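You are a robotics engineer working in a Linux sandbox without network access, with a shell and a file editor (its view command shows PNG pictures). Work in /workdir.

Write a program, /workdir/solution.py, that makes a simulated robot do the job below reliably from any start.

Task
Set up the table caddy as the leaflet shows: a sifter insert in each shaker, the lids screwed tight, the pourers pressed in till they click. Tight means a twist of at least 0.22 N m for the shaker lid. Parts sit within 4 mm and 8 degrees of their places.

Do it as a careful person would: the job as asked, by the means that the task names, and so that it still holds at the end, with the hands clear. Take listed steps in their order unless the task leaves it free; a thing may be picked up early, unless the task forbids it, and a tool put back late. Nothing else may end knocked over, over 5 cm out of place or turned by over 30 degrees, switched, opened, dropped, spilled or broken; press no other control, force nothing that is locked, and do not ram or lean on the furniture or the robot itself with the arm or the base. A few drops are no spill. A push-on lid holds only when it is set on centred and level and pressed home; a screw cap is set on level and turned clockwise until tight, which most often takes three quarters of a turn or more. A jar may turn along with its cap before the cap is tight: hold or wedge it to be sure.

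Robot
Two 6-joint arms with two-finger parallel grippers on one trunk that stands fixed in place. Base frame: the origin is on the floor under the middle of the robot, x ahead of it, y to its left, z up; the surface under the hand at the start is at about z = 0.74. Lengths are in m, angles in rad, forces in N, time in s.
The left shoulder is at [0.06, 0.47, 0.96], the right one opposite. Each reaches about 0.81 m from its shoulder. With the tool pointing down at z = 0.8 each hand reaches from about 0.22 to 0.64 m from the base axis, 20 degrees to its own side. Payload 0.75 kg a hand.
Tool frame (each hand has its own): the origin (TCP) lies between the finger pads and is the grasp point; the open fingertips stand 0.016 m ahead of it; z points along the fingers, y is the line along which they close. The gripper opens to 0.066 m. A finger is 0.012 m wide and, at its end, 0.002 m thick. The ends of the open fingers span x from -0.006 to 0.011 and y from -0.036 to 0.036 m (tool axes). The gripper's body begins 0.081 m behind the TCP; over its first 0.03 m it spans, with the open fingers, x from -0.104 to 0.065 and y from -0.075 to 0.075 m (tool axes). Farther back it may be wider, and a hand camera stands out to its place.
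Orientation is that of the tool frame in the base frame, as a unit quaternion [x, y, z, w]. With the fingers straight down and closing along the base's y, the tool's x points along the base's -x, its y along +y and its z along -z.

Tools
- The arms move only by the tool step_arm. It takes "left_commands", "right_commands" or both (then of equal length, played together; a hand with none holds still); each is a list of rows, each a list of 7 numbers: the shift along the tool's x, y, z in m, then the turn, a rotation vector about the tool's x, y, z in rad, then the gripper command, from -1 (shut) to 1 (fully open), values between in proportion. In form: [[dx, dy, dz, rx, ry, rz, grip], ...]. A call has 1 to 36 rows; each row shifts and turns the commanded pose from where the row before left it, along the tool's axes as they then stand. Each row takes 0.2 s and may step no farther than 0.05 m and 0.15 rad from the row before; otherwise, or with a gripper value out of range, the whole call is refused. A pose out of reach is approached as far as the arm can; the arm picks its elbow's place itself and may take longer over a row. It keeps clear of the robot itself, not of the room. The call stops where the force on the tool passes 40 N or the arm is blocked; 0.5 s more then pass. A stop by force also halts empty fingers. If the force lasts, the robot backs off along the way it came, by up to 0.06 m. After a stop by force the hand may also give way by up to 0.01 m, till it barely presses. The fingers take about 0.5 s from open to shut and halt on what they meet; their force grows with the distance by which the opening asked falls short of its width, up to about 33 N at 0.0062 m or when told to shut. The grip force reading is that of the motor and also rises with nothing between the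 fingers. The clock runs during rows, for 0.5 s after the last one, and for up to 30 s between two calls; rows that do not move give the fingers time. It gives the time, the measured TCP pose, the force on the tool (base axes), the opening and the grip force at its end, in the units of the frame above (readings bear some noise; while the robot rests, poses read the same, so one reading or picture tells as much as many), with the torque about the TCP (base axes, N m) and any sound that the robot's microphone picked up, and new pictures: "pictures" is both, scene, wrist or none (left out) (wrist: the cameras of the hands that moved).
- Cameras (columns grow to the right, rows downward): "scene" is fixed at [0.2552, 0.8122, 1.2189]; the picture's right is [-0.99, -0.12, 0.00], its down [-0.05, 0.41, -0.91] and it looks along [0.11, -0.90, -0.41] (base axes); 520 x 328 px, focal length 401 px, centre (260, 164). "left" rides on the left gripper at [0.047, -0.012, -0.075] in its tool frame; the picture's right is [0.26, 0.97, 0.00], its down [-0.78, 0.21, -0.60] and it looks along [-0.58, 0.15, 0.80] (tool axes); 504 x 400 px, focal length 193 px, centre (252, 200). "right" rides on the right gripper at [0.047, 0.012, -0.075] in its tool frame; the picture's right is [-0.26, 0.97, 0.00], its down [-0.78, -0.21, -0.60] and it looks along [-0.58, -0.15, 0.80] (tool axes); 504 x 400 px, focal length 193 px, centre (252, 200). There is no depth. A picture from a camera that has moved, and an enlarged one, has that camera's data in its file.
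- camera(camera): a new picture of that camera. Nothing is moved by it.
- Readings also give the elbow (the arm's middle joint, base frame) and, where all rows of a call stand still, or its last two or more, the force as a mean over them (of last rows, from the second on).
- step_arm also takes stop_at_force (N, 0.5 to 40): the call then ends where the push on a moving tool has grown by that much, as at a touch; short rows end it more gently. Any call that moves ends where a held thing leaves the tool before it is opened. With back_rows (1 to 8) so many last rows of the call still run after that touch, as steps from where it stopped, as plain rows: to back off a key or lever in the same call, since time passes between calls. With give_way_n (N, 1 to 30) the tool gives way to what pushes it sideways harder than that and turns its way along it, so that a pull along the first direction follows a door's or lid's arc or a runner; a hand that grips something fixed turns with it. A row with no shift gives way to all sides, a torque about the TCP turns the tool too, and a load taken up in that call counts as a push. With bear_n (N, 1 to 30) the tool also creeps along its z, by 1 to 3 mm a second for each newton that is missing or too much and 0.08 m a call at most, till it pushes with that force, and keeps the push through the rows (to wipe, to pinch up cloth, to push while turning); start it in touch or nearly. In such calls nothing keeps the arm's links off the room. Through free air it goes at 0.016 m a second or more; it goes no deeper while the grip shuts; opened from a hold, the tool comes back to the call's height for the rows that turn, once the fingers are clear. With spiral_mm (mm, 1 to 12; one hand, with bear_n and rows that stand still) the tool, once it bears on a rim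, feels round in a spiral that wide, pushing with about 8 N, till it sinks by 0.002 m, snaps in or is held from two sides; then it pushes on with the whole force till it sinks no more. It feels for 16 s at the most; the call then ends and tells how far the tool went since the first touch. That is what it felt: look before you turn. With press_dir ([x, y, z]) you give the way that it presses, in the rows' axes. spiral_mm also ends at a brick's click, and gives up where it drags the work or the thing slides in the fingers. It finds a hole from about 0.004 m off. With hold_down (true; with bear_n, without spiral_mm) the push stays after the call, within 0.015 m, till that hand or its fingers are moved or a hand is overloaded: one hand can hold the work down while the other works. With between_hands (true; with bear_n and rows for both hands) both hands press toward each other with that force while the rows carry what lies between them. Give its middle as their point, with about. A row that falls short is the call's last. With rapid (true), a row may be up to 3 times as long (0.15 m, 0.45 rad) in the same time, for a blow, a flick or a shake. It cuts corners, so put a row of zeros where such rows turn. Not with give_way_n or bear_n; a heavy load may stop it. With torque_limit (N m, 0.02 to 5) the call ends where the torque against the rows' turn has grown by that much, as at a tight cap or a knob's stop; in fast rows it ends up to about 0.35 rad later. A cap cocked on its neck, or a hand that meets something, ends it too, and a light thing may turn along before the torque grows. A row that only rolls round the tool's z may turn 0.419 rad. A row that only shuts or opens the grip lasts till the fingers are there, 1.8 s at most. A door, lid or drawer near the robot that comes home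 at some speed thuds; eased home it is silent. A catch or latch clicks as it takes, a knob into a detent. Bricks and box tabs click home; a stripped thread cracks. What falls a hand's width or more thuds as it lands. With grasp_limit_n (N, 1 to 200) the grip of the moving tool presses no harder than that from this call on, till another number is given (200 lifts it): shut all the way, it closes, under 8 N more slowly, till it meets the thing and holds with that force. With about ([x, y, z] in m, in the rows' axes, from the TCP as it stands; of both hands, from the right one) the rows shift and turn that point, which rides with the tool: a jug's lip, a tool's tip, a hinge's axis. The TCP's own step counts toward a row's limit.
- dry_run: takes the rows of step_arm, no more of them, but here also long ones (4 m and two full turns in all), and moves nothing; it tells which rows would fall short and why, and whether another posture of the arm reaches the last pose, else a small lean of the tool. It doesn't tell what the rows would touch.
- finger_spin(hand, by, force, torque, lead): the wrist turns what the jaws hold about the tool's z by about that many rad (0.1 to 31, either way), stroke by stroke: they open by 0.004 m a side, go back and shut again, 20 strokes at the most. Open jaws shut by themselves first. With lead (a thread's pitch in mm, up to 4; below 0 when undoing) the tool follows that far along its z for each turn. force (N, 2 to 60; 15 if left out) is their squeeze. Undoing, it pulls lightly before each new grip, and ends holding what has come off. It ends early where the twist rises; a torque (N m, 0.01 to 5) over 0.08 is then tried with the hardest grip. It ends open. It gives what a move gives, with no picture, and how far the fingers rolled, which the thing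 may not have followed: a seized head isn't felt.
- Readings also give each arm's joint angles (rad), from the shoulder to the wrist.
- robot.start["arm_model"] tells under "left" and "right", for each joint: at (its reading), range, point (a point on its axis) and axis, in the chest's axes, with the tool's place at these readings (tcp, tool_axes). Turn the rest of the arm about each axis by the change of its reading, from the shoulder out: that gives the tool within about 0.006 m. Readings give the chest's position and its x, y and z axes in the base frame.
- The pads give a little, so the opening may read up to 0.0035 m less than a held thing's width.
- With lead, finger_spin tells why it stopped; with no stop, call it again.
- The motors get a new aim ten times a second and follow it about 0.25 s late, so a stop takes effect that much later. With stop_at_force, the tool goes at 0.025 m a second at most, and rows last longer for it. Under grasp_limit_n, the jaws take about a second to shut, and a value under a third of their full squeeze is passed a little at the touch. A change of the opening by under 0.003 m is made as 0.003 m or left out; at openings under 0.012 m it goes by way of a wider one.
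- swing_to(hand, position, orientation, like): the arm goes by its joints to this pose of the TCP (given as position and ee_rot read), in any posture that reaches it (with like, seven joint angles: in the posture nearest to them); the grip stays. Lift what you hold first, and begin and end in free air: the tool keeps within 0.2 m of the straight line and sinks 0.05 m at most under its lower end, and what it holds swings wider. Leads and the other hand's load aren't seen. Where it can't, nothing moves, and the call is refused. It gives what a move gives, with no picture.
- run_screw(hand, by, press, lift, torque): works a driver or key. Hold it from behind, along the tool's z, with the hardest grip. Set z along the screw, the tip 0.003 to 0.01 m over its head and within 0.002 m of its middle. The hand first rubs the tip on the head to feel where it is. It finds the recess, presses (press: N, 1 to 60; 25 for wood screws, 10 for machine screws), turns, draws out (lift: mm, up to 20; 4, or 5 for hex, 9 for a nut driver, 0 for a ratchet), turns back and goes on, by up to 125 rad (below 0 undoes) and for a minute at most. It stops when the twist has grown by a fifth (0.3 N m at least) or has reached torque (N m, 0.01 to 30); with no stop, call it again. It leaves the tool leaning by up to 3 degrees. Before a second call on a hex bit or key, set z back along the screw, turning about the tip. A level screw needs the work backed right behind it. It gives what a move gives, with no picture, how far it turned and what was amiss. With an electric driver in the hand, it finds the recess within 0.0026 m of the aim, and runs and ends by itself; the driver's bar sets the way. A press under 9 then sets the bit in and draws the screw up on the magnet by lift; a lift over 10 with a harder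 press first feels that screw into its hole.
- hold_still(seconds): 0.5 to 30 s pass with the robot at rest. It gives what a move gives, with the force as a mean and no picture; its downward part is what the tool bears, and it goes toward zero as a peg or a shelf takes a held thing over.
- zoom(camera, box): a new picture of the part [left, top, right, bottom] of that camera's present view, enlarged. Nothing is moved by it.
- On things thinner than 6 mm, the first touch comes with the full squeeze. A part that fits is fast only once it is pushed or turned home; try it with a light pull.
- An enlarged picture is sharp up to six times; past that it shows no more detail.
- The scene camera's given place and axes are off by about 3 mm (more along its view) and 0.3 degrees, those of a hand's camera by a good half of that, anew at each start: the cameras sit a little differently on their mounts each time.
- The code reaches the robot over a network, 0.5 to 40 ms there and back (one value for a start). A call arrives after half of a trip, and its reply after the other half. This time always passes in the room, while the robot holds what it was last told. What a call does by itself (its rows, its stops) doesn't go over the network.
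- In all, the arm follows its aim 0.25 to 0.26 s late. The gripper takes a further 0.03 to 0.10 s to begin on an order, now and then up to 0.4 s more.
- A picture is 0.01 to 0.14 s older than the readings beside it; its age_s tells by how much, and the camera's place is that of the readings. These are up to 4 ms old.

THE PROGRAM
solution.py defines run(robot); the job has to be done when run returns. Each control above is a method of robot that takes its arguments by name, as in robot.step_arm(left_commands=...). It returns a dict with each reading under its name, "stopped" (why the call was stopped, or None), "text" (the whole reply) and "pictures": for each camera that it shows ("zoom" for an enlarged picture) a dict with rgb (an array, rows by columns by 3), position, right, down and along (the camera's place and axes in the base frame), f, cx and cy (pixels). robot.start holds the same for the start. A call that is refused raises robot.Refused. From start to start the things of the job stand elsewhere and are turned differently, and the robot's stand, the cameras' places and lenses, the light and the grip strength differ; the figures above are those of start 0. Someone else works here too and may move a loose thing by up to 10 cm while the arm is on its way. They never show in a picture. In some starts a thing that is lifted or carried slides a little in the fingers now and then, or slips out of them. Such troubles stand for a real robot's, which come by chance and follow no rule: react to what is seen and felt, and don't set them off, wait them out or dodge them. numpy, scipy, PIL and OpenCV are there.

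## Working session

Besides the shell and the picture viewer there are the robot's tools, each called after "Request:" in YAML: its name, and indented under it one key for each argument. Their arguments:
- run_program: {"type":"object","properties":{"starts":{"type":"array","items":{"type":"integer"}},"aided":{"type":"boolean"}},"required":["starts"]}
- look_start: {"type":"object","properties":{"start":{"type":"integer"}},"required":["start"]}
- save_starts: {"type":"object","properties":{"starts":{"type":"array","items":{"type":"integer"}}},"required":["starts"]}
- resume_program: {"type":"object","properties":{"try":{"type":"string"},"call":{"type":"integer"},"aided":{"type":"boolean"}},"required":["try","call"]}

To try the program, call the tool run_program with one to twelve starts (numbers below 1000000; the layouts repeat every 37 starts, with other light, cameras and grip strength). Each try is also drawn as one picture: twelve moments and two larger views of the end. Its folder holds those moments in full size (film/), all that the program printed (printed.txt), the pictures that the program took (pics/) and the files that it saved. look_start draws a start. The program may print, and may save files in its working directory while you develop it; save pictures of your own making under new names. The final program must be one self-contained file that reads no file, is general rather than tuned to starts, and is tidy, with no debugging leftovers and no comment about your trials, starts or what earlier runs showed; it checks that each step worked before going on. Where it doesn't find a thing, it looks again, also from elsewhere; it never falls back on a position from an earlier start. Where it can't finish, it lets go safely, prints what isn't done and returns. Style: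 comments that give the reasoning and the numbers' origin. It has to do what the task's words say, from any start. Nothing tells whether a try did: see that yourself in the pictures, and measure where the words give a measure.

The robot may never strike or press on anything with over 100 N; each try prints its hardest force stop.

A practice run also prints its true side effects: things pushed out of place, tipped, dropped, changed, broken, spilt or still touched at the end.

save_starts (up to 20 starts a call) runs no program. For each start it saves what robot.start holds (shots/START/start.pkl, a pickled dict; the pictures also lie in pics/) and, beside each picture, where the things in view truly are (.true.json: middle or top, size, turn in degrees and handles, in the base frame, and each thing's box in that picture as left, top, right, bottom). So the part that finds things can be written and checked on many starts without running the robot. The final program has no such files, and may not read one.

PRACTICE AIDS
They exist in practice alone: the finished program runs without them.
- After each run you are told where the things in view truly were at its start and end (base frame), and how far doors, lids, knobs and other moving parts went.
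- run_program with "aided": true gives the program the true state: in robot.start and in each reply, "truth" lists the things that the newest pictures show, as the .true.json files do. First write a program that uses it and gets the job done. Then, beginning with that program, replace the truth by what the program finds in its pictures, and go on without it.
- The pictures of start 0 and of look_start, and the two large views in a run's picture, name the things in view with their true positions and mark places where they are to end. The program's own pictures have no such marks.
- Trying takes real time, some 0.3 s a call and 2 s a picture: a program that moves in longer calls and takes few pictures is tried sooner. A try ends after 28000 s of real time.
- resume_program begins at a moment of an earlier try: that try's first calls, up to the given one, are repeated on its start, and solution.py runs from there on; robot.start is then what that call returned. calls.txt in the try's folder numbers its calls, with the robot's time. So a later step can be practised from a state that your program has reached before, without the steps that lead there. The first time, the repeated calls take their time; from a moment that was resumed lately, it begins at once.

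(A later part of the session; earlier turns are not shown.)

```bash
cd /workdir && cat src/58_world.py src/60_finding.py src/61_watching.py
```

```text
# ---------------------------------------------------------------- what stands where
TRAY_Z, TRAY_SIZE = 0.758, np.array([0.13, 0.195])
POCKET_DEPTH = 0.020
HOLDERS = {CARD: grid([-0.04, 0.04], [-0.011, 0.011], [0.012]), POURER: level(ring(0.012, 8), 0.018)}  # on the tray
MAP_CORNER, MAP_STEP, MAP_SHAPE = np.array([0.0, -0.9]), 0.003, (360, 600)
MARGINS = (0.002, 0.005, 0.010, 0.020)  # room kept to the side, from the least to the wanted


def past_edge(T, size, points):
    """How far points lie outside a level oblong; below zero within it."""
    return (abs(apply(inv(T), points)[..., :2]) - size / 2).max(-1)


class Part:
    """A part of the job. `seat` is the place that it sits in; it is `done` once it stays there."""

    def __init__(self, kind, T):
        self.kind, self.pose, self.seat, self.done = kind, T, None, False
        self.turned, self.tight = 0.0, False  # for a lid
        self.failed = []  # tool poses at which taking it has gone wrong
        self.trusted = False  # whether a search has shown it where a close look did not

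    @property
    def middle(self):
        return apply(self.pose, self.kind.middle)

    @property
    def shape(self):
        return self.kind.seated if self.seat else self.kind.shape

    @property
    def solids(self):
        return [apply(self.pose, s) for s in self.kind.solids]


class Seat:
    """A place that takes a part: a pocket of the caddy, or the top of what sits in the seat `below`."""

    def __init__(self, world, kind, below=None):
        self.world, self.kind, self.below = world, kind, below
        # How far the part's foot goes down past the mouth. A lid comes onto the insert's flange.
        self.depth = {INSERT: 0.0074, LID: 0.0106, POURER: 0.0178}.get(kind, POCKET_DEPTH)
        if below is None:
            self.name, self.local = kind.name, pose([*PLACES[kind.name][:2], 0])
        else:
            self.name, self.local = below.name, shifted(below.local, UP * (below.kind.height - below.depth))

    @property
    def mouth(self):
        """The part's pose as its foot is about to go in."""
        return self.world.caddy @ self.local

    @property
    def pose(self):
        return shifted(self.mouth, -UP * self.depth)

    @property
    def occupant(self):
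        return next((p for p in self.world.parts if p.seat is self), None)

    @property
    def under(self):
        return [] if self.below is None else [self.below.occupant] + self.below.under

    @property
    def filled(self):
        return self.occupant is not None and self.occupant.done


class Heights:
    """How high the things reach over each spot of the table, widened by each of the MARGINS."""

    def __init__(self, solids, sill):
        self.sill = sill
        heights = np.zeros(MAP_SHAPE, np.float32)
        for corners in sorted(solids, key=lambda s: s[:, 2].max()):
            cells = np.round(((corners[:, :2] - MAP_CORNER) / MAP_STEP - 0.5) * 16).astype(np.int32)
            cv2.fillConvexPoly(heights, cv2.convexHull(cells[:, ::-1].copy()), float(corners[:, 2].max()), shift=4)
        self.plain = heights.ravel()
        self.wide = []
        for margin in MARGINS:  # filling has already added half a cell
            n = int(margin / MAP_STEP)
            disc = norm(grid(span(n, 1), span(n, 1))) <= n + 0.3
            self.wide.append(cv2.dilate(heights, disc.reshape(2 * n + 1, -1).astype(np.uint8)).ravel())

    @staticmethod
    def cells(x, y):
        i = np.clip((x - MAP_CORNER[0]) / MAP_STEP, 0, MAP_SHAPE[0] - 1).astype(np.int32)
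        j = np.clip((y - MAP_CORNER[1]) / MAP_STEP, 0, MAP_SHAPE[1] - 1).astype(np.int32)
        return i * MAP_SHAPE[1] + j

    def room(self, poses, points, spare=0.0):
        """How many of the MARGINS a body keeps at each pose; `spare` is its room beneath."""
        points = np.float32(np.c_[points, np.ones(len(points))].T)
        kept = np.zeros(len(poses), int)
        for k in range(0, len(poses), 1000):
            x, y, z = (np.float32(poses[k:k + 1000, axis]) @ points for axis in range(3))
            z[(y < self.sill) & (abs(z - 1.017) < 0.035)] = 0  # the window's sill juts out of the wall
            cells, z = self.cells(x, y), z - np.float32(spare)
            kept[k:k + 1000] = sum((wide.take(cells) < z).all(1) for wide in self.wide)
        return kept


class World:
    """Poses of the board's top, the caddy, the tray and the leaflet; and the parts."""

    def __init__(self, board, caddy):
        self.board, self.caddy = board, caddy
        self.tray = self.leaflet = None
        self.first_caddy = caddy
        self.holders, self.parts = [], []  # holders: (kind, the pose of a part that stands in it)
        self.doubts = []  # blocks in which a lost part may stand
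        shakers, cruets = ([Seat(self, kind) for kind in kinds] for kinds in (SHAKERS, CRUETS))
        inserts = [Seat(self, INSERT, seat) for seat in shakers]
        # The leaflet's steps, in its order.
        self.steps = [shakers, inserts, [Seat(self, LID, seat) for seat in inserts], [Seat(self, POT)],
                      [Seat(self, CARD)], cruets, [Seat(self, POURER, seat) for seat in cruets]]

    def move_caddy(self, T):
        """It stays level on the board, and takes its parts along."""
        move = flat_pose(*T[:2, 3], heading(T[:, 0]), CADDY_Z) @ inv(self.caddy)
        self.caddy = move @ self.caddy
        for part in self.parts:
            if part.seat:
                part.pose = move @ part.pose

    def of(self, *kinds):
        return [p for p in self.parts if p.kind in kinds]

    @property
    def lacking(self):
        return [kind for kind, count in WANTED.items() if len(self.of(kind)) < count]

    def is_free(self, name):
        return not any(p.seat and p.seat.name == name for p in self.parts)

    def caddy_solid(self, top=0.0):
        return apply(self.caddy, grid([-0.145, 0.145], [-0.08, 0.08], [BOARD_Z - CADDY_Z, top]))

    def furniture(self):
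        """The room's measures are counted from the board's middle, as pictures of it give them."""
        solids = [apply(self.board, s) for s in (
            grid([-0.21, 1], [-1, 1], [TABLE_Z - BOARD_Z]),
            grid([-0.16, 0.16], [-0.44, 0.44], [0]),
            grid([-1, 1], [-1, -0.6], [2]),  # the wall
            grid([0.05, 0.35], [0.54, 0.85], [0.06]))]  # the towel
        solids.append(grid([0, 0.13], [-0.3, 0.3], [2]))  # the robot's own trunk
        if self.tray is not None:
            solids.append(apply(self.tray, grid(*np.outer(TRAY_SIZE / 2, [-1, 1]), [0])))
        if self.leaflet is not None:  # as steps, and as a block over its stand
            solids += [apply(self.leaflet, grid([x - 0.01, 0.22], [-0.215, 0.215], [1.73 * x + 0.005]))
                       for x in np.arange(1, 16) / 100]
        return solids + [apply(T, HOLDERS[kind]) for kind, T in self.holders] + self.doubts

    def heights(self, *without, caddy_top=0.0):
        return Heights(self.furniture() + [self.caddy_solid(caddy_top)]
                       + [s for p in self.parts if p not in without for s in p.solids], self.board[1, 3] - 0.545)
# ---------------------------------------------------------------- finding the parts
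SEARCH_STEP = 0.007


def resting(kind, R, places):
    """Poses with the part's middle over these places (x, y, level), its lowest point on the level."""
    poses = np.tile(pose(R=R), (len(places), 1, 1))
    poses[:, :3, 3] = places - np.r_[(R @ kind.middle)[:2], (kind.hull @ R[2]).min()]
    return poses


def paint_maps(views, paint):
    for v in views:
        like = likeness(v.small - v.kin.cast, *paint_table([paint])[:5]) * v.free[::4, ::4]
        n = int(0.05 * v.f) | 1  # about a bottle's width, from a survey's distance
        yield np.minimum(cv2.blur(like, (n, n)), 0.04)


def hide(views, solids):
    """Takes what is already known out of the pictures, so that it is not found again as something else."""
    for v in views:
        for corners in solids:
            if (apply(inv(v.T), corners)[:, 2] > 0.02).all():
                cv2.fillConvexPoly(v.free, cv2.convexHull(np.round(v.project(corners)).astype(np.int32)), 0)


def table_cells(board):
    """Places on the board and on the table round it, from its front edge and the wall on."""
    return apply(board, grid(np.arange(-0.21, 0.39, SEARCH_STEP), np.arange(-0.6, 0.6, SEARCH_STEP), [0])) * [1, 1, 0]


def keyed(kind, views, cells, area):
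    """The cells, of this many m2, in whose neighbourhood the views show most of a kind's key paint."""
    middles, votes = cells + UP * (BOARD_Z + 0.03), 0
    chosen = sharpest(views, middles, 8)
    for v, patch, used in zip(views, paint_maps(views, kind.key), chosen):
        votes = votes + used * sample(patch, v.project(middles) / 4)
    return cells[np.argsort(-votes / (chosen.sum(0) + 0.5))[:int(area / SEARCH_STEP ** 2)]]


def places_for(kind, stance, world, cells):
    """The cells where a part may rest in this stance, each with the height of what bears it."""
    board, tray = past_edge(world.board, BOARD_SIZE, cells), past_edge(world.tray, TRAY_SIZE, cells)
    upright = stance[0][2, 2]
    if kind in (CARD, POURER) and upright > 0.99:  # these stand only in their holders
        return cells[tray < 0] + UP * TRAY_Z
    if kind in (LID, INSERT) and 0.1 < upright < 0.99:
        return cells[abs(board - 0.005) < 0.012] + UP * TABLE_Z
    rim = 0.012 if kind is INSERT else 0  # the tray's white corners would pass for inserts
    return np.vstack([cells[tray < -rim] + UP * TRAY_Z, cells[(board < 0.005) & (tray > rim)] + UP * BOARD_Z,
                      cells[board > 0] + UP * TABLE_Z])


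def polish(kind, views, T, far, turn, step):
    """The best pose on a fine grid near T, then fitted to the edges; and its match."""
    middle = apply(T, kind.middle)
    views = [v for v, good in zip(views, sharpest(views, middle[None], 8)) if good[0]]
    if not views:
        return 0.0, T
    shifts = grid(span(far, step), span(far, step), [0])
    poses = np.vstack([np.tile(pose(middle, rot_z(yaw)) @ pose(-middle) @ T, (len(shifts), 1, 1)) for yaw in span(turn, 0.08)])
    poses[:, :3, 3] += np.tile(shifts, (len(poses) // len(shifts), 1))
    T = poses[kind.shape.match(views, poses, 1.3 * step).argmax()]
    tilt = 0.08 if 0.1 < abs(T[2, 2]) < 0.99 else 1e-4  # only a leaning part is free in its tilt
    T = kind.shape.fit(views, T, [0.004, 0.004, 0.002, tilt, tilt, 0.06 if turn else 1e-4])
    return kind.shape.match(views, T[None], 0.002)[0] * (0.93 if tilt > 0.01 else 1), T  # it fits more easily


def sightings(kind, stance, views, places, count):
    """The best few places for one stance, as (match, pose)."""
    if not len(places):
        return []
    poses = np.vstack([resting(kind, R, places) for R in stance])
    poses = poses[np.argsort(-kind.sketch.match(views, poses, 0.004, 4))[:150 * count]]
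    scores = kind.shape.match(views, poses, 0.004)
    middles = poses[:, :3, :3] @ kind.middle + poses[:, :3, 3]
    # A standing pourer's heading shows only in its thin spout, which the wide search cannot see.
    found, turn = [], 0.16 if len(stance) > 1 else np.pi if kind is POURER else 0
    for _ in range(count):
        k = scores.argmax()
        if scores[k] > 0.1:
            found.append(polish(kind, views, poses[k], 0.005, turn, 0.0025))
        scores[norm(middles - middles[k]) < 0.025] = 0
    return found


def look_round(kind, views, world, middle, far):
    """The best (match, pose) in any stance within `far` of a place."""
    cells = grid(span(far, SEARCH_STEP), span(far, SEARCH_STEP), [0]) + middle * [1, 1, 0]
    found = [f for stance in kind.stances
             for f in sightings(kind, stance, views, places_for(kind, stance, world, cells), 1)]
    return max(found, key=lambda f: f[0], default=(0.0, None))


def find_tray(views, world):
    """The tray is the one large patch on the board that is neither yellow nor wood."""
    corner, shape, step = np.array([0.15, -0.8]), (175, 375), 0.004
    grey = from_above(views, [~np.logical_or(*board_and_wood(v)) for v in views], TRAY_Z, corner, shape, step)
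    cells = grid(corner[0] + np.arange(shape[0]) * step, corner[1] + np.arange(shape[1]) * step, [0])
    grey *= (past_edge(world.board, BOARD_SIZE, cells) < -0.01).reshape(shape)
    tray = best_box(grey, corner, step, TRAY_SIZE, span(np.pi / 2, 0.04))
    return None if tray is None else flat_pose(*tray, TRAY_Z)


def find_leaflet(views, world):
    """It stands behind the board and faces the robot."""
    poses = np.array([world.board @ flat_pose(*t, TABLE_Z - BOARD_Z)
                      for t in grid(np.arange(0.16, 0.3, 0.008), span(0.2, 0.008), span(0.24, 0.04))])
    return LEAFLET.fit(views, poses[LEAFLET.match(views, poses, 0.006).argmax()],
                       [0.005, 0.005, 1e-4, 1e-4, 1e-4, 0.03], (0.006, 0.003))


def find_parts(views, world, near=None, far=0.0):
    """Adds the parts that the world still lacks, and returns faint sightings of any not found.

    Standing parts on the board come first, being quick to find; the search widens for the rest."""
    views = [v.copy() for v in views]
    hide(views, [world.caddy_solid()] + [s for p in world.parts for s in p.solids]
         + [apply(world.leaflet, on_leaflet(-212, 212, 0, 303) / 1000)])
    cells, faint = table_cells(world.board), []
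    if near is not None:
        cells = cells[norm(cells[:, :2] - near[:2]) < far]
    for wide in (False, True):
        for kind, count in WANTED.items():
            missing = count - len(world.of(kind))
            if not missing:
                continue
            some = cells if wide else cells[past_edge(world.board, BOARD_SIZE, cells) < 0.01]
            some = keyed(kind, views, some, 0.06) if kind.key and len(some) else some
            seen = [f for stance in kind.stances[:None if wide else 1]
                    for f in sightings(kind, stance, views, places_for(kind, stance, world, some), missing + 1)]
            for match, T in sorted(seen, key=lambda f: -f[0]):
                middle = apply(T, kind.middle)
                if not missing or match < 0.5 * kind.sure or not any(v.sees(middle) for v in views):
                    continue
                match, T = max(polish(kind, views, T, 0, 0, 0.002), look_round(kind, views, world, middle, 0.007),
                               key=lambda f: f[0])
                if match > kind.sure:
                    world.parts.append(Part(kind, T))
                    world.parts[-1].match = match  #D
                    hide(views, world.parts[-1].solids)
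                    missing -= 1
                elif wide:
                    faint.append((match / kind.sure, kind, middle))
    return sorted((f for f in faint if f[1] in world.lacking), key=lambda f: -f[0])
# ---------------------------------------------------------------- close looks at known things
FIXED = 1e-4  # a sigma that holds an unknown in its place


def without_nearer(view, parts, middle=None):
    """A copy of a view less the parts that stand nearer than a place, or less all of them."""
    view = view.copy()
    limit = np.inf if middle is None else norm(middle - view.eye) - 1e-4
    hide([view], [s for p in parts if norm(p.middle - view.eye) < limit for s in p.solids])
    return view


def agreement(members, moves, straddle):
    """From 0 to 1 for each move: how well the members (shape, pose, view) show after it."""
    good, seen = np.hstack([sum(np.array(shape.evidence(view, np.float32(some @ T), straddle)) for shape, T, view in members)
                            for some in np.array_split(moves, len(moves) // 600 + 1)])
    return good / (seen + 0.02)


def locate(members, middle, search, sigma):
    """Tries a grid of shifts and turns as wide as `search`, then fits. Returns the match and the move."""
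    twists = grid(*(span(far, step) for far, step in zip(search, [0.0025] * 3 + [0.05] * 3)))
    moves = pose(middle + twists[:, :3], Rotation.from_rotvec(twists[:, 3:]).as_matrix()) @ pose(-middle)
    scores = agreement(members, moves, 0.003) * (1 - 0.002 * norm(twists / sigma) ** 2)
    move = fit_edges(members, middle, sigma, x=twists[scores.argmax()])
    return agreement(members, move[None], 0.002)[0], move


def locate_part(world, part, views):
    """A part that rests on something. Returns the match and its pose."""
    leans = 0.1 < abs(part.pose[2, 2]) < 0.99
    turns = bool(part.kind.period) or part.pose[2, 2] < 0.99
    members = [(part.shape, part.pose, without_nearer(v, world.parts, part.middle)) for v in views]
    tips = 0.15 * leans * abs(part.pose[:2, 0]).round() * (part.kind is CARD)  # about its foot, in a wide pocket
    match, move = locate(members, part.middle, [0.0075, 0.0075, 0, *tips, 0.15 * turns],
                         [0.004, 0.004, 0.001, *[0.08 if leans else FIXED] * 2, 0.08 if turns else FIXED])
    return match, move @ part.pose


def locate_held(arm, view, widen=1):
    """The pads fix a part across the fingers, but it may slide and pivot between them.
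    Returns the match and the tool's pose in the part's frame."""
    view = view.copy()
    view.T = inv(arm.pose) @ view.T
    T, shape = inv(arm.hold), arm.load.kind.shape
    if arm.load.kind is POURER:  # its rubber gives
        shape = shape.squeezed(T[1, :3], min(arm.gap / arm.width, 1))
    match, move = locate([(shape, T, view)], UP * PAD, np.multiply([0.0075, 0, 0.0075, 0, 0.2, 0], widen),
                         [0.003 * widen, 0.001, 0.003 * widen, 0.015, 0.08 * widen, 0.015])
    return match, inv(move @ T)


def locate_caddy(world, views, middle):
    """The caddy with all that sits in it. Returns the match and its pose as these views have it;
    its height and tilt take up what error the arm still has in this posture."""
    members = [(CADDY, world.caddy, without_nearer(v, world.parts)) for v in views]
    members += [(p.shape, p.pose, without_nearer(v, world.parts, p.middle)) for v in views for p in world.parts if p.done]
    match, move = locate(members, middle, [0.005, 0.005, 0, 0, 0, 0.05], [0.004, 0.004, 0.0012, 0.006, 0.006, 0.03])
    return match, move @ world.caddy


def find_caddy(world, views, middle):
    """For a caddy that may have slid by 0.1 m and turned. Returns the match and its pose.
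    A shift by one pocket looks much alike, so the best few places are compared with its parts in it."""
    last = world.caddy
    tries = grid(span(0.11, 0.005), span(0.11, 0.005), span(0.4, 0.05))
    poses = pose(last[:3, 3] + tries * [1, 1, 0], rot_z(tries[:, 2] + heading(last[:, 0])))
    scores, found = CADDY.match(views, poses, 0.005), []
    for _ in range(3):
        k = scores.argmax()
        world.move_caddy(poses[k])
        found.append(locate_caddy(world, views, middle))
        scores[norm(tries - tries[k]) < 0.06] = 0
    world.move_caddy(last)
    return max(found, key=lambda f: f[0])


def seating_error(world, part, views):
    """The match of a part in its seat, and the twist from where it belongs to where it is."""
    members = [(part.shape, part.pose, without_nearer(v, world.parts, part.middle)) for v in views]
    match, move = locate(members, part.middle, [0, 0, 0.005, 0, 0, 0], [0.002, 0.002, 0.004, 0.08, 0.08, 0.08 if part.kind.period else FIXED])
    return match, between(pose(part.middle), move @ pose(part.middle))
```

```bash
cd /workdir && cat src/62_hand.py src/63_routes.py src/64_planning.py
```

```text
# ---------------------------------------------------------------- the hand and its grasps
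PAD = 0.012  # the pads grip best this far ahead of the TCP
STAND_OFF = 0.075  # the hand looks at a part from this far back along its fingers


def wire_box(x, y, z, step=0.016):
    """Points along the edges of a box."""
    axes = [np.linspace(a, b, int((b - a) / step) + 2) for a, b in (x, y, z)]
    points = grid(*axes)
    return points[sum(np.isin(points[:, k], axes[k][[0, -1]]) for k in range(3)) > 1]


# Rail, camera, the housing opposite and the wrist, in tool axes, from pictures of the gripper.
HAND_BODY = np.vstack([wire_box((-0.024, 0.024), (-0.079, 0.079), (-0.09, -0.056)),
                       wire_box((0.035, 0.068), (-0.026, 0.026), (-0.10, -0.064)),
                       wire_box((-0.108, -0.03), (-0.028, 0.028), (-0.146, -0.086), 0.025),
                       wire_box((-0.033, 0.033), (-0.033, 0.033), (-0.23, -0.11), 0.04)])
FOREARM_BODY = np.array([(x, y, z) for x in np.arange(-0.27, 0, 0.03) for y in (-0.04, 0, 0.04) for z in (-0.07, 0.04)])


def hand_points(gap):
    """The hand as points. A finger widens and thickens from its tip to its root."""
    z = np.array([0.016, 0.010, 0.003, -0.005, -0.014, -0.024, -0.036, -0.05])
    half, thick = 0.0068 + 0.19 * (0.016 - z), 0.0025 + 0.53 * (0.016 - z)
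    return np.vstack([np.c_[half * a, side * (gap / 2 + thick * b), z] for side in (1, -1)
                      for a, b in ((-1, 0), (1, 0), (-0.85, 1), (0, 1), (0.85, 1))] + [HAND_BODY])


def body_points(kind):
    """A part as points, a centimetre or two apart."""
    return np.vstack([np.linspace(*np.split(s, 2), int(np.ptp(s[:, 2]) / 0.015) + 2).reshape(-1, 3) for s in kind.solids])


def backed(T, by):
    """Tool poses drawn back along the fingers."""
    return T @ pose(-UP * by)


def grasp(z, yaw, lean):
    """The tool in a part's frame: its pads level with each other at height z, its fingers leaning."""
    return backed(pose(UP * z, tool_axes(yaw, lean, yaw)), PAD)


def pierces(kind, points):
    """Whether any of each set of points (..., n, 3), in the part's frame, lies within the part."""
    hit = False
    for solid in kind.solids:
        outline = solid[:len(solid) // 2]
        normals = np.cross(unit(np.roll(outline, -1, 0) - outline), UP)
        inside = (points @ normals.T - (outline * normals).sum(1)).max(-1) < 0.001
        hit = hit | (inside & (points[..., 2] > solid[0, 2] - 0.003) & (points[..., 2] < solid[-1, 2] + 0.003)).any(-1)
    return hit


class Grasps:
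    """The ways to hold one kind of part. `poses` has a row for each, with all its equal turns.

    bands: (height of the pads, width there, headings, cost)."""

    def __init__(self, kind, bands, most_lean):
        turns = [pose(R=R) for R in (turned(2 * np.pi, round(2 * np.pi / kind.period)) if kind.period else turned(2 * np.pi, 24))]
        poses, self.width, self.cost = [], [], []
        for z, width, yaws, cost in bands:
            for yaw, lean in itertools.product(yaws, span(most_lean, 0.15)):
                # The insert's flange is only just thicker than the fingertips' corners reach down.
                G = grasp(z + (0.006 * abs(np.sin(lean)) if kind is INSERT else 0), yaw, lean)
                if not pierces(kind, np.array([apply(backed(G, b), hand_points(width + 0.004)) for b in (0, 0.02)])).any():
                    poses.append(turns @ G)
                    self.width.append(width)
                    # A slight lean with the camera beneath gives the best view.
                    self.cost.append(cost + 0.8 * abs(lean - 0.25) + 0.3 * (lean < 0))
        self.poses, self.width, self.cost = np.array(poses), np.array(self.width), np.array(self.cost)
        # At a seat, a hand that leans far sees little, and its camera comes close to the neighbours.
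        self.seat_cost = 10 * np.maximum(np.arccos(-self.poses[:, 0, 2, 2].clip(-1, 1)) - 0.6, 0)


def bottle_grasps(kind, heights, neck_z, neck):
    """By two sides, by two cut corners, or by the neck. Low grips are only for moving it about."""
    return Grasps(kind, [(z, 0.045, [0], cost) for z, cost in heights]
                  + [(z, 0.0566, [np.pi / 4], cost + 1.5) for z, cost in heights]
                  + [(neck_z, neck, np.arange(4) * np.pi / 8, 1.5)], 2.7)


GRASPS = {
    **dict.fromkeys(SHAKERS, bottle_grasps(SHAKERS[0], [(0.044, 0), (0.032, 0.3), (0.016, 0.8)], 0.071, 0.038)),
    **dict.fromkeys(CRUETS, bottle_grasps(CRUETS[0], [(0.073, 0), (0.056, 0.2), (0.038, 0.4), (0.018, 1)], 0.113, 0.0244)),
    INSERT: Grasps(INSERT, [(0.009, 0.036, [0], 0)], 1.5),
    LID: Grasps(LID, [(0.012, 0.046, [0], 0)], 1.5),
    POT: Grasps(POT, [(0.035, 0.03, [0], 0), (0.018, 0.03, [0], 0.5)], 2.7),
    CARD: Grasps(CARD, [(0.075, 0.002, [0], 0)], 1.2),
    POURER: Grasps(POURER, [(0.024, 0.0242, np.arange(24) * np.pi / 12, 0)], 1.35),
}


def opening_for(width):
    return np.clip(width + 0.014, 0.026, FULL_GAP)


def grips(kind, width, gap):
    """Whether this gap is right for a grip. The pads give by 3.5 mm, a pourer's rubber by 9 mm more."""
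    return max(width - (0.012 if kind is POURER else 0.0045), 0.0004) < gap < width + 0.003


# What it costs to keep none, one, ... or all of the MARGINS.
CRAMPED = np.array([np.inf, 4.0, 1.5, 0.5, 0.0])
# Within EASE of its range's end a joint costs more and more: a stretched arm is soft and
# inexact, and a straight wrist makes the two rolls whirl.
EASE, STRAIN = np.array([0.2, 0.15, 0.6, 0.6, 0.4, 0.35]), np.array([2, 2, 4, 2, 3, 3])


def strain(arm, poses):
    q = arm.inverse(poses) - arm.errors[:6]
    slack = np.nan_to_num(np.minimum(q - JOINT_LOW, JOINT_HIGH - q), nan=-1)
    return np.where((slack > 0).all(-1), np.clip(1 - slack / EASE, 0, 1) ** 2 @ STRAIN, np.inf)


def effort(arm, heights, poses, gap, backs=(0,)):
    """The cost of having the tool at each pose, and at these distances back from it."""
    cost = np.maximum(strain(arm, poses), strain(arm, backed(poses, backs[-1])))
    kept = np.full(len(poses), len(MARGINS)) * np.isfinite(cost)
    for back in backs:
        k = np.flatnonzero(kept)
        kept[k] = np.minimum(kept[k], heights.room(backed(poses[k], back), hand_points(gap), 0.002))
    k = np.flatnonzero(kept)
    kept[k] = np.minimum(kept[k], heights.room(arm.links(arm.inverse(poses[k]))[0], FOREARM_BODY, 0.005))
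    return cost + CRAMPED[kept]


def grasp_efforts(arms, heights, kind, poses, usable=True, backs=(0, 0.02, 0.045, STAND_OFF)):
    """The cost for each pose of a part, arm, grasp and turn of that grasp."""
    grasps = GRASPS[kind]
    cost = np.full((len(poses), len(arms)) + grasps.poses.shape[:2], np.inf, np.float32)
    usable = np.broadcast_to(usable, cost.shape[1:3])
    for a, arm in enumerate(arms):
        for width in np.unique(grasps.width):
            g = np.flatnonzero((grasps.width == width) & usable[a])
            for k in range(0, len(poses) if len(g) else 0, 16):
                tools = poses[k:k + 16, None, None] @ grasps.poses[g]
                some = np.full(tools.shape[:3], np.inf)
                down = tools[..., 2, 2] < 0.1
                some[down] = effort(arm, heights, tools[down], opening_for(width), backs)
                cost[k:k + 16, a, g] = some
    return cost


def cheapest(cost):
    """Of each grasp's turns: the least cost, and which turn has it."""
    return cost.min(-1), cost.argmin(-1)
# ---------------------------------------------------------------- ways through the air
# What a second of travel costs beyond itself while it keeps none, one, ... or all of the MARGINS.
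RISK = np.array([300, 40, 12, 3, 0])
# A joint's change counts as this many seconds for each rad, at the speed of Arm.travel.
PACE = np.array([2.7, 2.5, 2.0, 1.0, 1.3, 1.3])


def side_pose(arm, x, y, z, yaw=0.0, lean=0.0, towards=0.0):
    """A pose of the right hand, y counted outward; for the left hand, its mirror image."""
    return pose([x, -arm.side * y, z], tool_axes(arm.side * yaw, lean, arm.side * towards))


def route(arm, heights, start, goal, body):
    """The poses to travel through, each with the speed on the way to it. They are chosen from
    poses above the two ends; a stretched arm can only rise if it also draws in."""
    poses = [start, goal, side_pose(arm, 0.36, 0.25, 1.1)]
    for T in (start, goal):
        inward = unit((arm.shoulder - T[:3, 3]) * [1, 1, 0])
        poses += [shifted(T, rise * (UP + k * inward)) for rise in (0.035, 0.08, 0.14, 0.21) for k in (0, 0.6, 1.4)]
    poses = np.array(poses)
    poses = poses[np.isfinite(strain(arm, poses)) | (np.arange(len(poses)) < 2)]
    q = arm.inverse(poses)
    cost = norm((q[:, None] - q) * PACE) + 0.8  # each call ends with a pause
    risks = {}
    while True:  # only the stretches of the best way so far are checked
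        before, way = dijkstra(cost, indices=1, return_predecessors=True)[1], [0]
        while way[-1] != 1:
            way.append(before[way[-1]])
        stretches = list(zip(way, way[1:]))
        if all(s in risks for s in stretches):
            return [(poses[j], 0.4 if risks[i, j] else 1.0) for i, j in stretches]
        for i, j in set(stretches) - set(risks):
            forearms, tools = arm.links(np.linspace(q[i], q[j], int(10 * cost[i, j]))[1:-1])
            kept = np.minimum(heights.room(tools, body, 0.015), heights.room(forearms, FOREARM_BODY, 0.015))
            risks[i, j] = risks[j, i] = RISK[kept].mean() * (cost[i, j] - 0.8)
            cost[i, j] = cost[j, i] = cost[i, j] + risks[i, j]


def viewpoints(arms, heights, target, count, distance=0.2):
    """A few (arm, tool pose) from which a place shows clear of things and fingers, from different sides."""
    ray = unit(np.array([-0.15, 0, 1]))  # in tool axes: in the upper half of the picture
    R = np.array([tool_axes(towards + turn, lean, towards) for towards in np.arange(12) * np.pi / 6
                  for lean in (0.1, 0.35, 0.65) for turn in (0, 0.8, -0.8, 1.6, -1.6, np.pi)] * 3)
    far = np.repeat(distance * np.array([0.8, 1.1, 1.5]), len(R) // 3)
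    looks = R @ ray
    sight = target - looks[:, None] * np.linspace(0.035, far, 20).T[..., None]
    blocked = (heights.plain[heights.cells(sight[..., 0], sight[..., 1])] > sight[..., 2]).any(1)
    poses = np.array([pose(target - looks * far[:, None] - R @ arm.mount[:3, 3], R) for arm in arms])
    cost = np.array([effort(arm, heights, T, FULL_GAP, (-0.03, 0)) for arm, T in zip(arms, poses)])
    cost += 8 * blocked + 2 * far / distance
    chosen = []
    while len(chosen) < count and np.isfinite(cost.min()):
        a, k = np.unravel_index(cost.argmin(), cost.shape)
        chosen.append((arms[a], poses[a, k]))
        cost += 6 * np.exp(-(norm(looks - looks[k]) / 0.5) ** 2)
        cost[a] -= 0.5  # a change of arms takes time
    return sorted(chosen, key=lambda c: c[0].name)
# ---------------------------------------------------------------- planning
REGRASP = 4.0  # the cost of setting a part down on its way, to take it again
LID_OPENING = 0.056  # the lid is 0.046 wide


def free_spots(heights, radius, count):
    """Places on the board with nothing within a radius: roomy ones, and spread all over it."""
    clear = (abs(heights.plain - BOARD_Z) < 0.001).reshape(MAP_SHAPE)
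    room = cv2.distanceTransform(clear.astype(np.uint8), cv2.DIST_L2, 5) * MAP_STEP
    places = level(MAP_CORNER + (np.argwhere(room > radius) + 0.5) * MAP_STEP, BOARD_Z)
    room, apart, spots = room[room > radius], np.full(len(places), 0.1), []
    while len(spots) < count and apart.max(initial=0) > 0.03:
        spots.append(places[(apart * np.minimum(room, 0.07) * (apart > 0.03)).argmax()])
        apart = np.minimum(apart, norm(places - spots[-1]))
    return np.array(spots).reshape(-1, 3)


def put_downs(world, heights, kind, stance=None):
    """Poses in which a part can wait, upright unless a stance is given. Small parts can also wait on
    the caddy, which often takes up all the room that both hands reach."""
    pockets = [world.caddy @ pose([*PLACES[k.name][:2], -POCKET_DEPTH]) for k in CRUETS if world.is_free(k.name)]
    upright, more = stance is None, []
    if kind is CARD and upright:  # from corner to corner of a pocket, leaning on its rim
        poses = [T @ pose(R=R @ rot_z(np.pi / 4) @ rot_x(0.19)) for T in pockets for R in turned(2 * np.pi, 4)]
        return np.reshape(poses, (-1, 4, 4))
    if kind is POURER and upright:
        poses = [T @ pose(R=R) for k, T in world.holders if k is POURER for R in turned(2 * np.pi, 12)
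                 if all(norm(p.pose[:3, 3] - T[:3, 3]) > 0.015 for p in world.of(POURER))]
        return np.reshape(poses, (-1, 4, 4))
    if kind is POT and upright:
        more = pockets
    if kind in (LID, INSERT) and upright:  # where the walls between the pockets meet the back wall
        more = [world.caddy @ pose([x, 0.06, 0]) for x in (-0.07, 0, 0.07)]
    stance = turned(kind.period or 1, 4 if kind.period else 1) if upright else stance
    spots = free_spots(heights, norm(kind.hull[:, :2]).max() + 0.005, 20 if kind.period else 40)
    poses = np.vstack([resting(kind, R, spots) for R in stance])
    poses = poses[[past_edge(world.board, BOARD_SIZE, apply(T, kind.hull)).max() < -0.006 for T in poses]]
    more = np.reshape(more, (-1, 4, 4))
    return np.vstack([poses[heights.room(poses, body_points(kind), -0.002) > 1],
                      more[heights.room(more, body_points(kind), -POCKET_DEPTH - 0.002) > 1]])


class Leg:
    """One carry: this arm takes the part by a grasp and brings it to a seat, or to a pose on the board."""

    def __init__(self, cost, part, arm, hold, width, goal, seat=None):
        self.cost, self.part, self.arm, self.hold, self.width = cost, part, arm, hold, width
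        self.goal, self.seat = goal, seat


class Planner:
    """Finds the cheapest way for a part to a seat, with up to two stops on the way."""

    def __init__(self, world, arms):
        self.world, self.arms, self.known = world, arms, {}

    def remember(self, key, compute):
            self.known[key] = compute()

    def taking(self, part):
        def compute():
            heights = self.world.heights(part, *(part.seat.under if part.seat else []))
            cost, turn = cheapest(grasp_efforts(self.arms, heights, part.kind, part.pose[None])[0])
            grasps = GRASPS[part.kind]
            tools = part.pose @ grasps.poses[np.arange(len(grasps.cost)), turn]
            for T in part.failed:  # try another way than one that went wrong
                cost = cost + 3 * np.exp(-norm(tools[..., :3, :3] - T[:3, :3]).sum(-1))
            return cost + grasps.cost, turn
        return self.remember(part, compute)

    def seat_efforts(self, seat, heights, turn=np.eye(4)):
        """The hand needs room at the seat, and also while the part is tipped on its way in."""
        cost = grasp_efforts(self.arms, heights, seat.kind, (seat.pose @ turn)[None])[0]
        for a, arm in enumerate(self.arms):
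            T = tipped(seat, arm, rise=-EASING[seat.kind][3]) @ turn
            cost[a] = np.maximum(cost[a], grasp_efforts([arm], heights, seat.kind, T[None], backs=(0,))[0, 0])
        return cost + GRASPS[seat.kind].seat_cost[:, None]

    def seating(self, seat, *others):
        """With `others`, as it will be once those seats are filled."""
        def compute():
            extra = [Part(s.kind, s.pose) for s in others]
            self.world.parts += extra
            heights = self.world.heights(*seat.under)
            del self.world.parts[len(self.world.parts) - len(extra):]
            return cheapest(self.seat_efforts(seat, heights))
        return self.remember((seat, others), compute)

    def least(self, seat, *others):
        return (self.seating(seat, *others)[0] + GRASPS[seat.kind].cost).min()

    def stops(self, part, seats):
        """Poses to set a part down at, the seat of each if any, and their grasps' costs and turns."""
        kind, lying = part.kind, abs(part.pose[2, 2]) < 0.3
        rolled = lying and kind.period == np.pi / 2 and abs(part.pose[2, :2]).min() > 0.4

        def compute():
            heights, poses = self.world.heights(), []
            # A lying part may first have to be turned round, to be taken from its top end.
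            for stance in [None] + lying * [[R @ rot_z(np.pi / 4 * rolled) for R in tilted(np.pi / 2, 12)]]:
                poses += list(put_downs(self.world, heights, kind, stance))
            stops, cost = [(T, None) for T in poses], grasp_efforts(self.arms, heights, kind, np.reshape(poses, (-1, 4, 4)))
            for seat in seats if kind is POURER else []:  # it can wait loosely in any cruet, turned any way
                heights, turns = self.world.heights(*seat.under), [pose(R=R) for R in turned(2 * np.pi, 12)]
                stops += [(seat.pose @ turn, seat) for turn in turns]
                cost = np.vstack([cost, [self.seat_efforts(seat, heights, turn) for turn in turns]])
            return stops, *cheapest(cost)
        return self.remember((id(GRASPS[kind]), lying, rolled), compute)

    def first_leg(self, part, seat, seats):
        """The first carry of the best way, with the whole way's cost; None if there is none."""
        grasps = GRASPS[part.kind]
        take, take_turn = self.taking(part)
        put, put_turn = self.seating(seat)

        def leg(costs, turns, goal, to):
            a, g = np.unravel_index(costs.argmin(), costs.shape)
            hold = grasps.poses[g, take_turn[a, g]]
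            # The part's frame is turned by one of its equal turns, so that the hold stays the same.
            return Leg(costs[a, g], part, self.arms[a], hold, grasps.width[g],
                       goal @ grasps.poses[g, turns[a, g]] @ inv(hold), to)

        best = leg(take + put, put_turn, seat.pose, seat)
        if best.cost > REGRASP + 1 and np.isfinite(take.min() + put.min()):
            stops, cost, turn = self.stops(part, seats)
            if stops:
                onward = (cost + grasps.cost + put).min((1, 2)) + REGRASP
                if ((take + cost).min((1, 2)) + onward).min() > 3 * REGRASP:
                    onward = np.minimum(onward, (cost + grasps.cost + (cost + onward[:, None, None]).min(0)).min((1, 2)) + REGRASP)
                total = take + cost + onward[:, None, None]
                k = total.min((1, 2)).argmin()
                best = min(best, leg(total[k], turn[k], *stops[k]), key=lambda leg: leg.cost)
        return best if np.isfinite(best.cost) else None

    def next_leg(self, pairs):
        """Of these (part, seat) pairs, the one to go on with: a cheap one, and before all one whose
        seat would be hard to get at once the others are filled."""
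        seats = list(dict.fromkeys(seat for _, seat in pairs))
        empty = [s for s in seats if s.occupant is None]
        legs = []
        for part, seat in pairs:
            leg = self.first_leg(part, seat, empty) if seat.occupant in (None, part) else None
            if leg:
                now, last = self.least(seat), self.least(seat, *(s for s in empty if s is not seat))
                legs.append((min(leg.cost, 8) - 2 * min(last - now, 8) - 20 * bool(part.seat), leg))
        return min(legs, key=lambda pair: pair[0], default=(0, None))[1]


# How a part is eased in: it is tipped, its lowest point dips into the mouth, slides to the
# mouth's wall, which centres it, and then it is set upright. The numbers are the distance of
# that point from the axis, the angle, how far inside the wall it dips, how deep, and how far
# it is pushed past the wall. A lid goes over its neck, so its lowest point starts outside.
EASING = {**dict.fromkeys(SHAKERS, (0.030, 0.15, 0.003, 0.003, 0.002)),
          **dict.fromkeys(CRUETS, (0.030, 0.12, 0.003, 0.003, 0.002)),
          POT: (0.015, 0.2, 0.003, 0.003, 0.002), INSERT: (0.015, 0.15, 0.002, 0.002, 0.0015),
          LID: (0.020, 0.2, -0.002, 0.006, 0.0015), CARD: (0.028, 0.2, 0.005, 0.004, 0.002),
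          POURER: (0.008, 0.15, 0.002, 0.002, 0.001)}


def low_side(seat, arm):
    """A part is tipped towards the shoulder, since a soft arm that presses down drifts the other
    way; a bottle over its nearest corner, the card over its nearer end."""
    mouth = seat.mouth
    turn = heading(arm.shoulder - mouth[:3, 3]) - heading(mouth[:, 0])
    if seat.kind.period == np.pi / 2:
        turn -= wrap(turn - np.pi / 4, np.pi / 2)
    elif seat.kind is CARD:
        turn -= wrap(turn, np.pi)
    return compass(heading(mouth[:, 0]) + turn)


def tipped(seat, arm, share=1.0, slide=0.0, rise=0.0, mouth=None):
    """The part's pose over its seat, tipped by a share of its angle, then slid and raised."""
    reach, angle = EASING[seat.kind][:2]
    mouth, side = seat.mouth if mouth is None else mouth, low_side(seat, arm)
    low = mouth[:3, 3] + side * reach
    return pose(low + side * slide + UP * rise, rot(np.cross(UP, side) * angle * share)) @ pose(-low) @ mouth


def twist_plan(world, arms, lid):
    """The arm and the run of tool poses, clockwise from above, for the strokes that turn a lid.
    A long run needs few strokes, and an upright hand turns by its wrist alone."""
    heights, best = world.heights(lid, *lid.seat.under), (np.inf, None, None)
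    for arm, holds in itertools.product(arms, GRASPS[LID].poses[:, ::-1]):
        tools = lid.pose @ holds
        cost = effort(arm, heights, tools, LID_OPENING)
        cost[~(norm(arm.inverse(tools) - arm.inverse(np.roll(tools, 1, 0))) < 1)] = np.inf  # the wrist's range ends there
        entry = effort(arm, heights, tools, LID_OPENING, (0.02, 0.045, STAND_OFF))
        for first, count in itertools.product(range(len(tools)), range(3, 11)):
            run = (first + np.arange(count)) % len(tools)
            total = cost[run].max() + entry[run].max() / 2 + 16 / (count - 1) + 2 * (1 + tools[0, 2, 2]) + holds[0, 2, 0] / 2
            if total < best[0]:
                best = total, arm, holds[run]
    return best[1:]


def seats_cost(world, arms, caddy):
    """What the empty seats will cost, each in its turn, with the caddy at this pose."""
    model, costs = World(world.board, caddy), []
    model.leaflet = world.leaflet
    for seats, real_seats in zip(model.steps, world.steps):
        costs += [Planner(model, arms).least(seat) for seat, real in zip(seats, real_seats) if not real.filled]
        for seat in seats:
            model.parts.append(Part(seat.kind, seat.pose))
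            model.parts[-1].seat = seat
    return np.minimum(costs, 30)


def wall_grasp(world, arms, shift):
    """The cost, arm, tool pose and width for sliding the caddy by a wall between two empty pockets.
    The pull should pass near its middle, or it turns."""
    heights, best = world.heights(caddy_top=-POCKET_DEPTH), (np.inf, None, None, 0)
    for one, other in itertools.combinations([k.name for k in SHAKERS + CRUETS if world.is_free(k.name)], 2):
        a, b = (apply(world.caddy, [*PLACES[name][:2], -0.009]) for name in (one, other))
        if norm(b - a) < 0.075:
            tools = np.array([pose((a + b) / 2) @ grasp(0, heading(b - a) + side * np.pi / 2, lean)
                              for side in (1, -1) for lean in span(0.6, 0.15)])
            lever = abs(np.cross((a + b) / 2 - world.caddy[:3, 3], unit(shift))[2])
            for arm in arms:
                cost = 60 * lever + 3 * (1 + tools[:, 2, 2]) + np.maximum(
                    *(effort(arm, heights, pose(by) @ tools, 0.04, (0, 0.03, STAND_OFF)) for by in (0 * shift, shift)))
                best = min(best, (cost.min(), arm, tools[cost.argmin()], norm(b - a) - PLACES[one][2]), key=lambda g: g[0])
    return best


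def slide_plan(world, arms):
    """At the board's far edge some seats are out of easy reach. Returns the shift that helps most,
    and the grasp for it; or None. The caddy stays within 0.038 m of where it stood."""
    now = seats_cost(world, arms, world.caddy)
    if now.max(initial=0) < 6:
        return None
    heights, best, plan = world.heights(caddy_top=BOARD_Z - CADDY_Z), now.sum() - 4, None
    foot = level(rectangle(0, 0, *CADDY_SIZE, 0.008)[0][:, :2], BOARD_Z - CADDY_Z + 0.003)
    for far, way in grid([0.025, 0.038], np.pi + span(1.2, 0.4)):
        shift = (world.first_caddy - world.caddy)[:3, 3] + far * compass(way)
        path = pose(np.outer(np.linspace(0.2, 1, 9), shift)) @ world.caddy
        if norm(shift) > 0.012 and heights.room(path, foot).min() > 0:
            cost, *hold = wall_grasp(world, arms, shift)
            if np.isfinite(cost):
                cost = cost / 2 + seats_cost(world, arms, path[-1]).sum()
                if cost < best:
                    best, plan = cost, (shift, *hold)
    return plan
```

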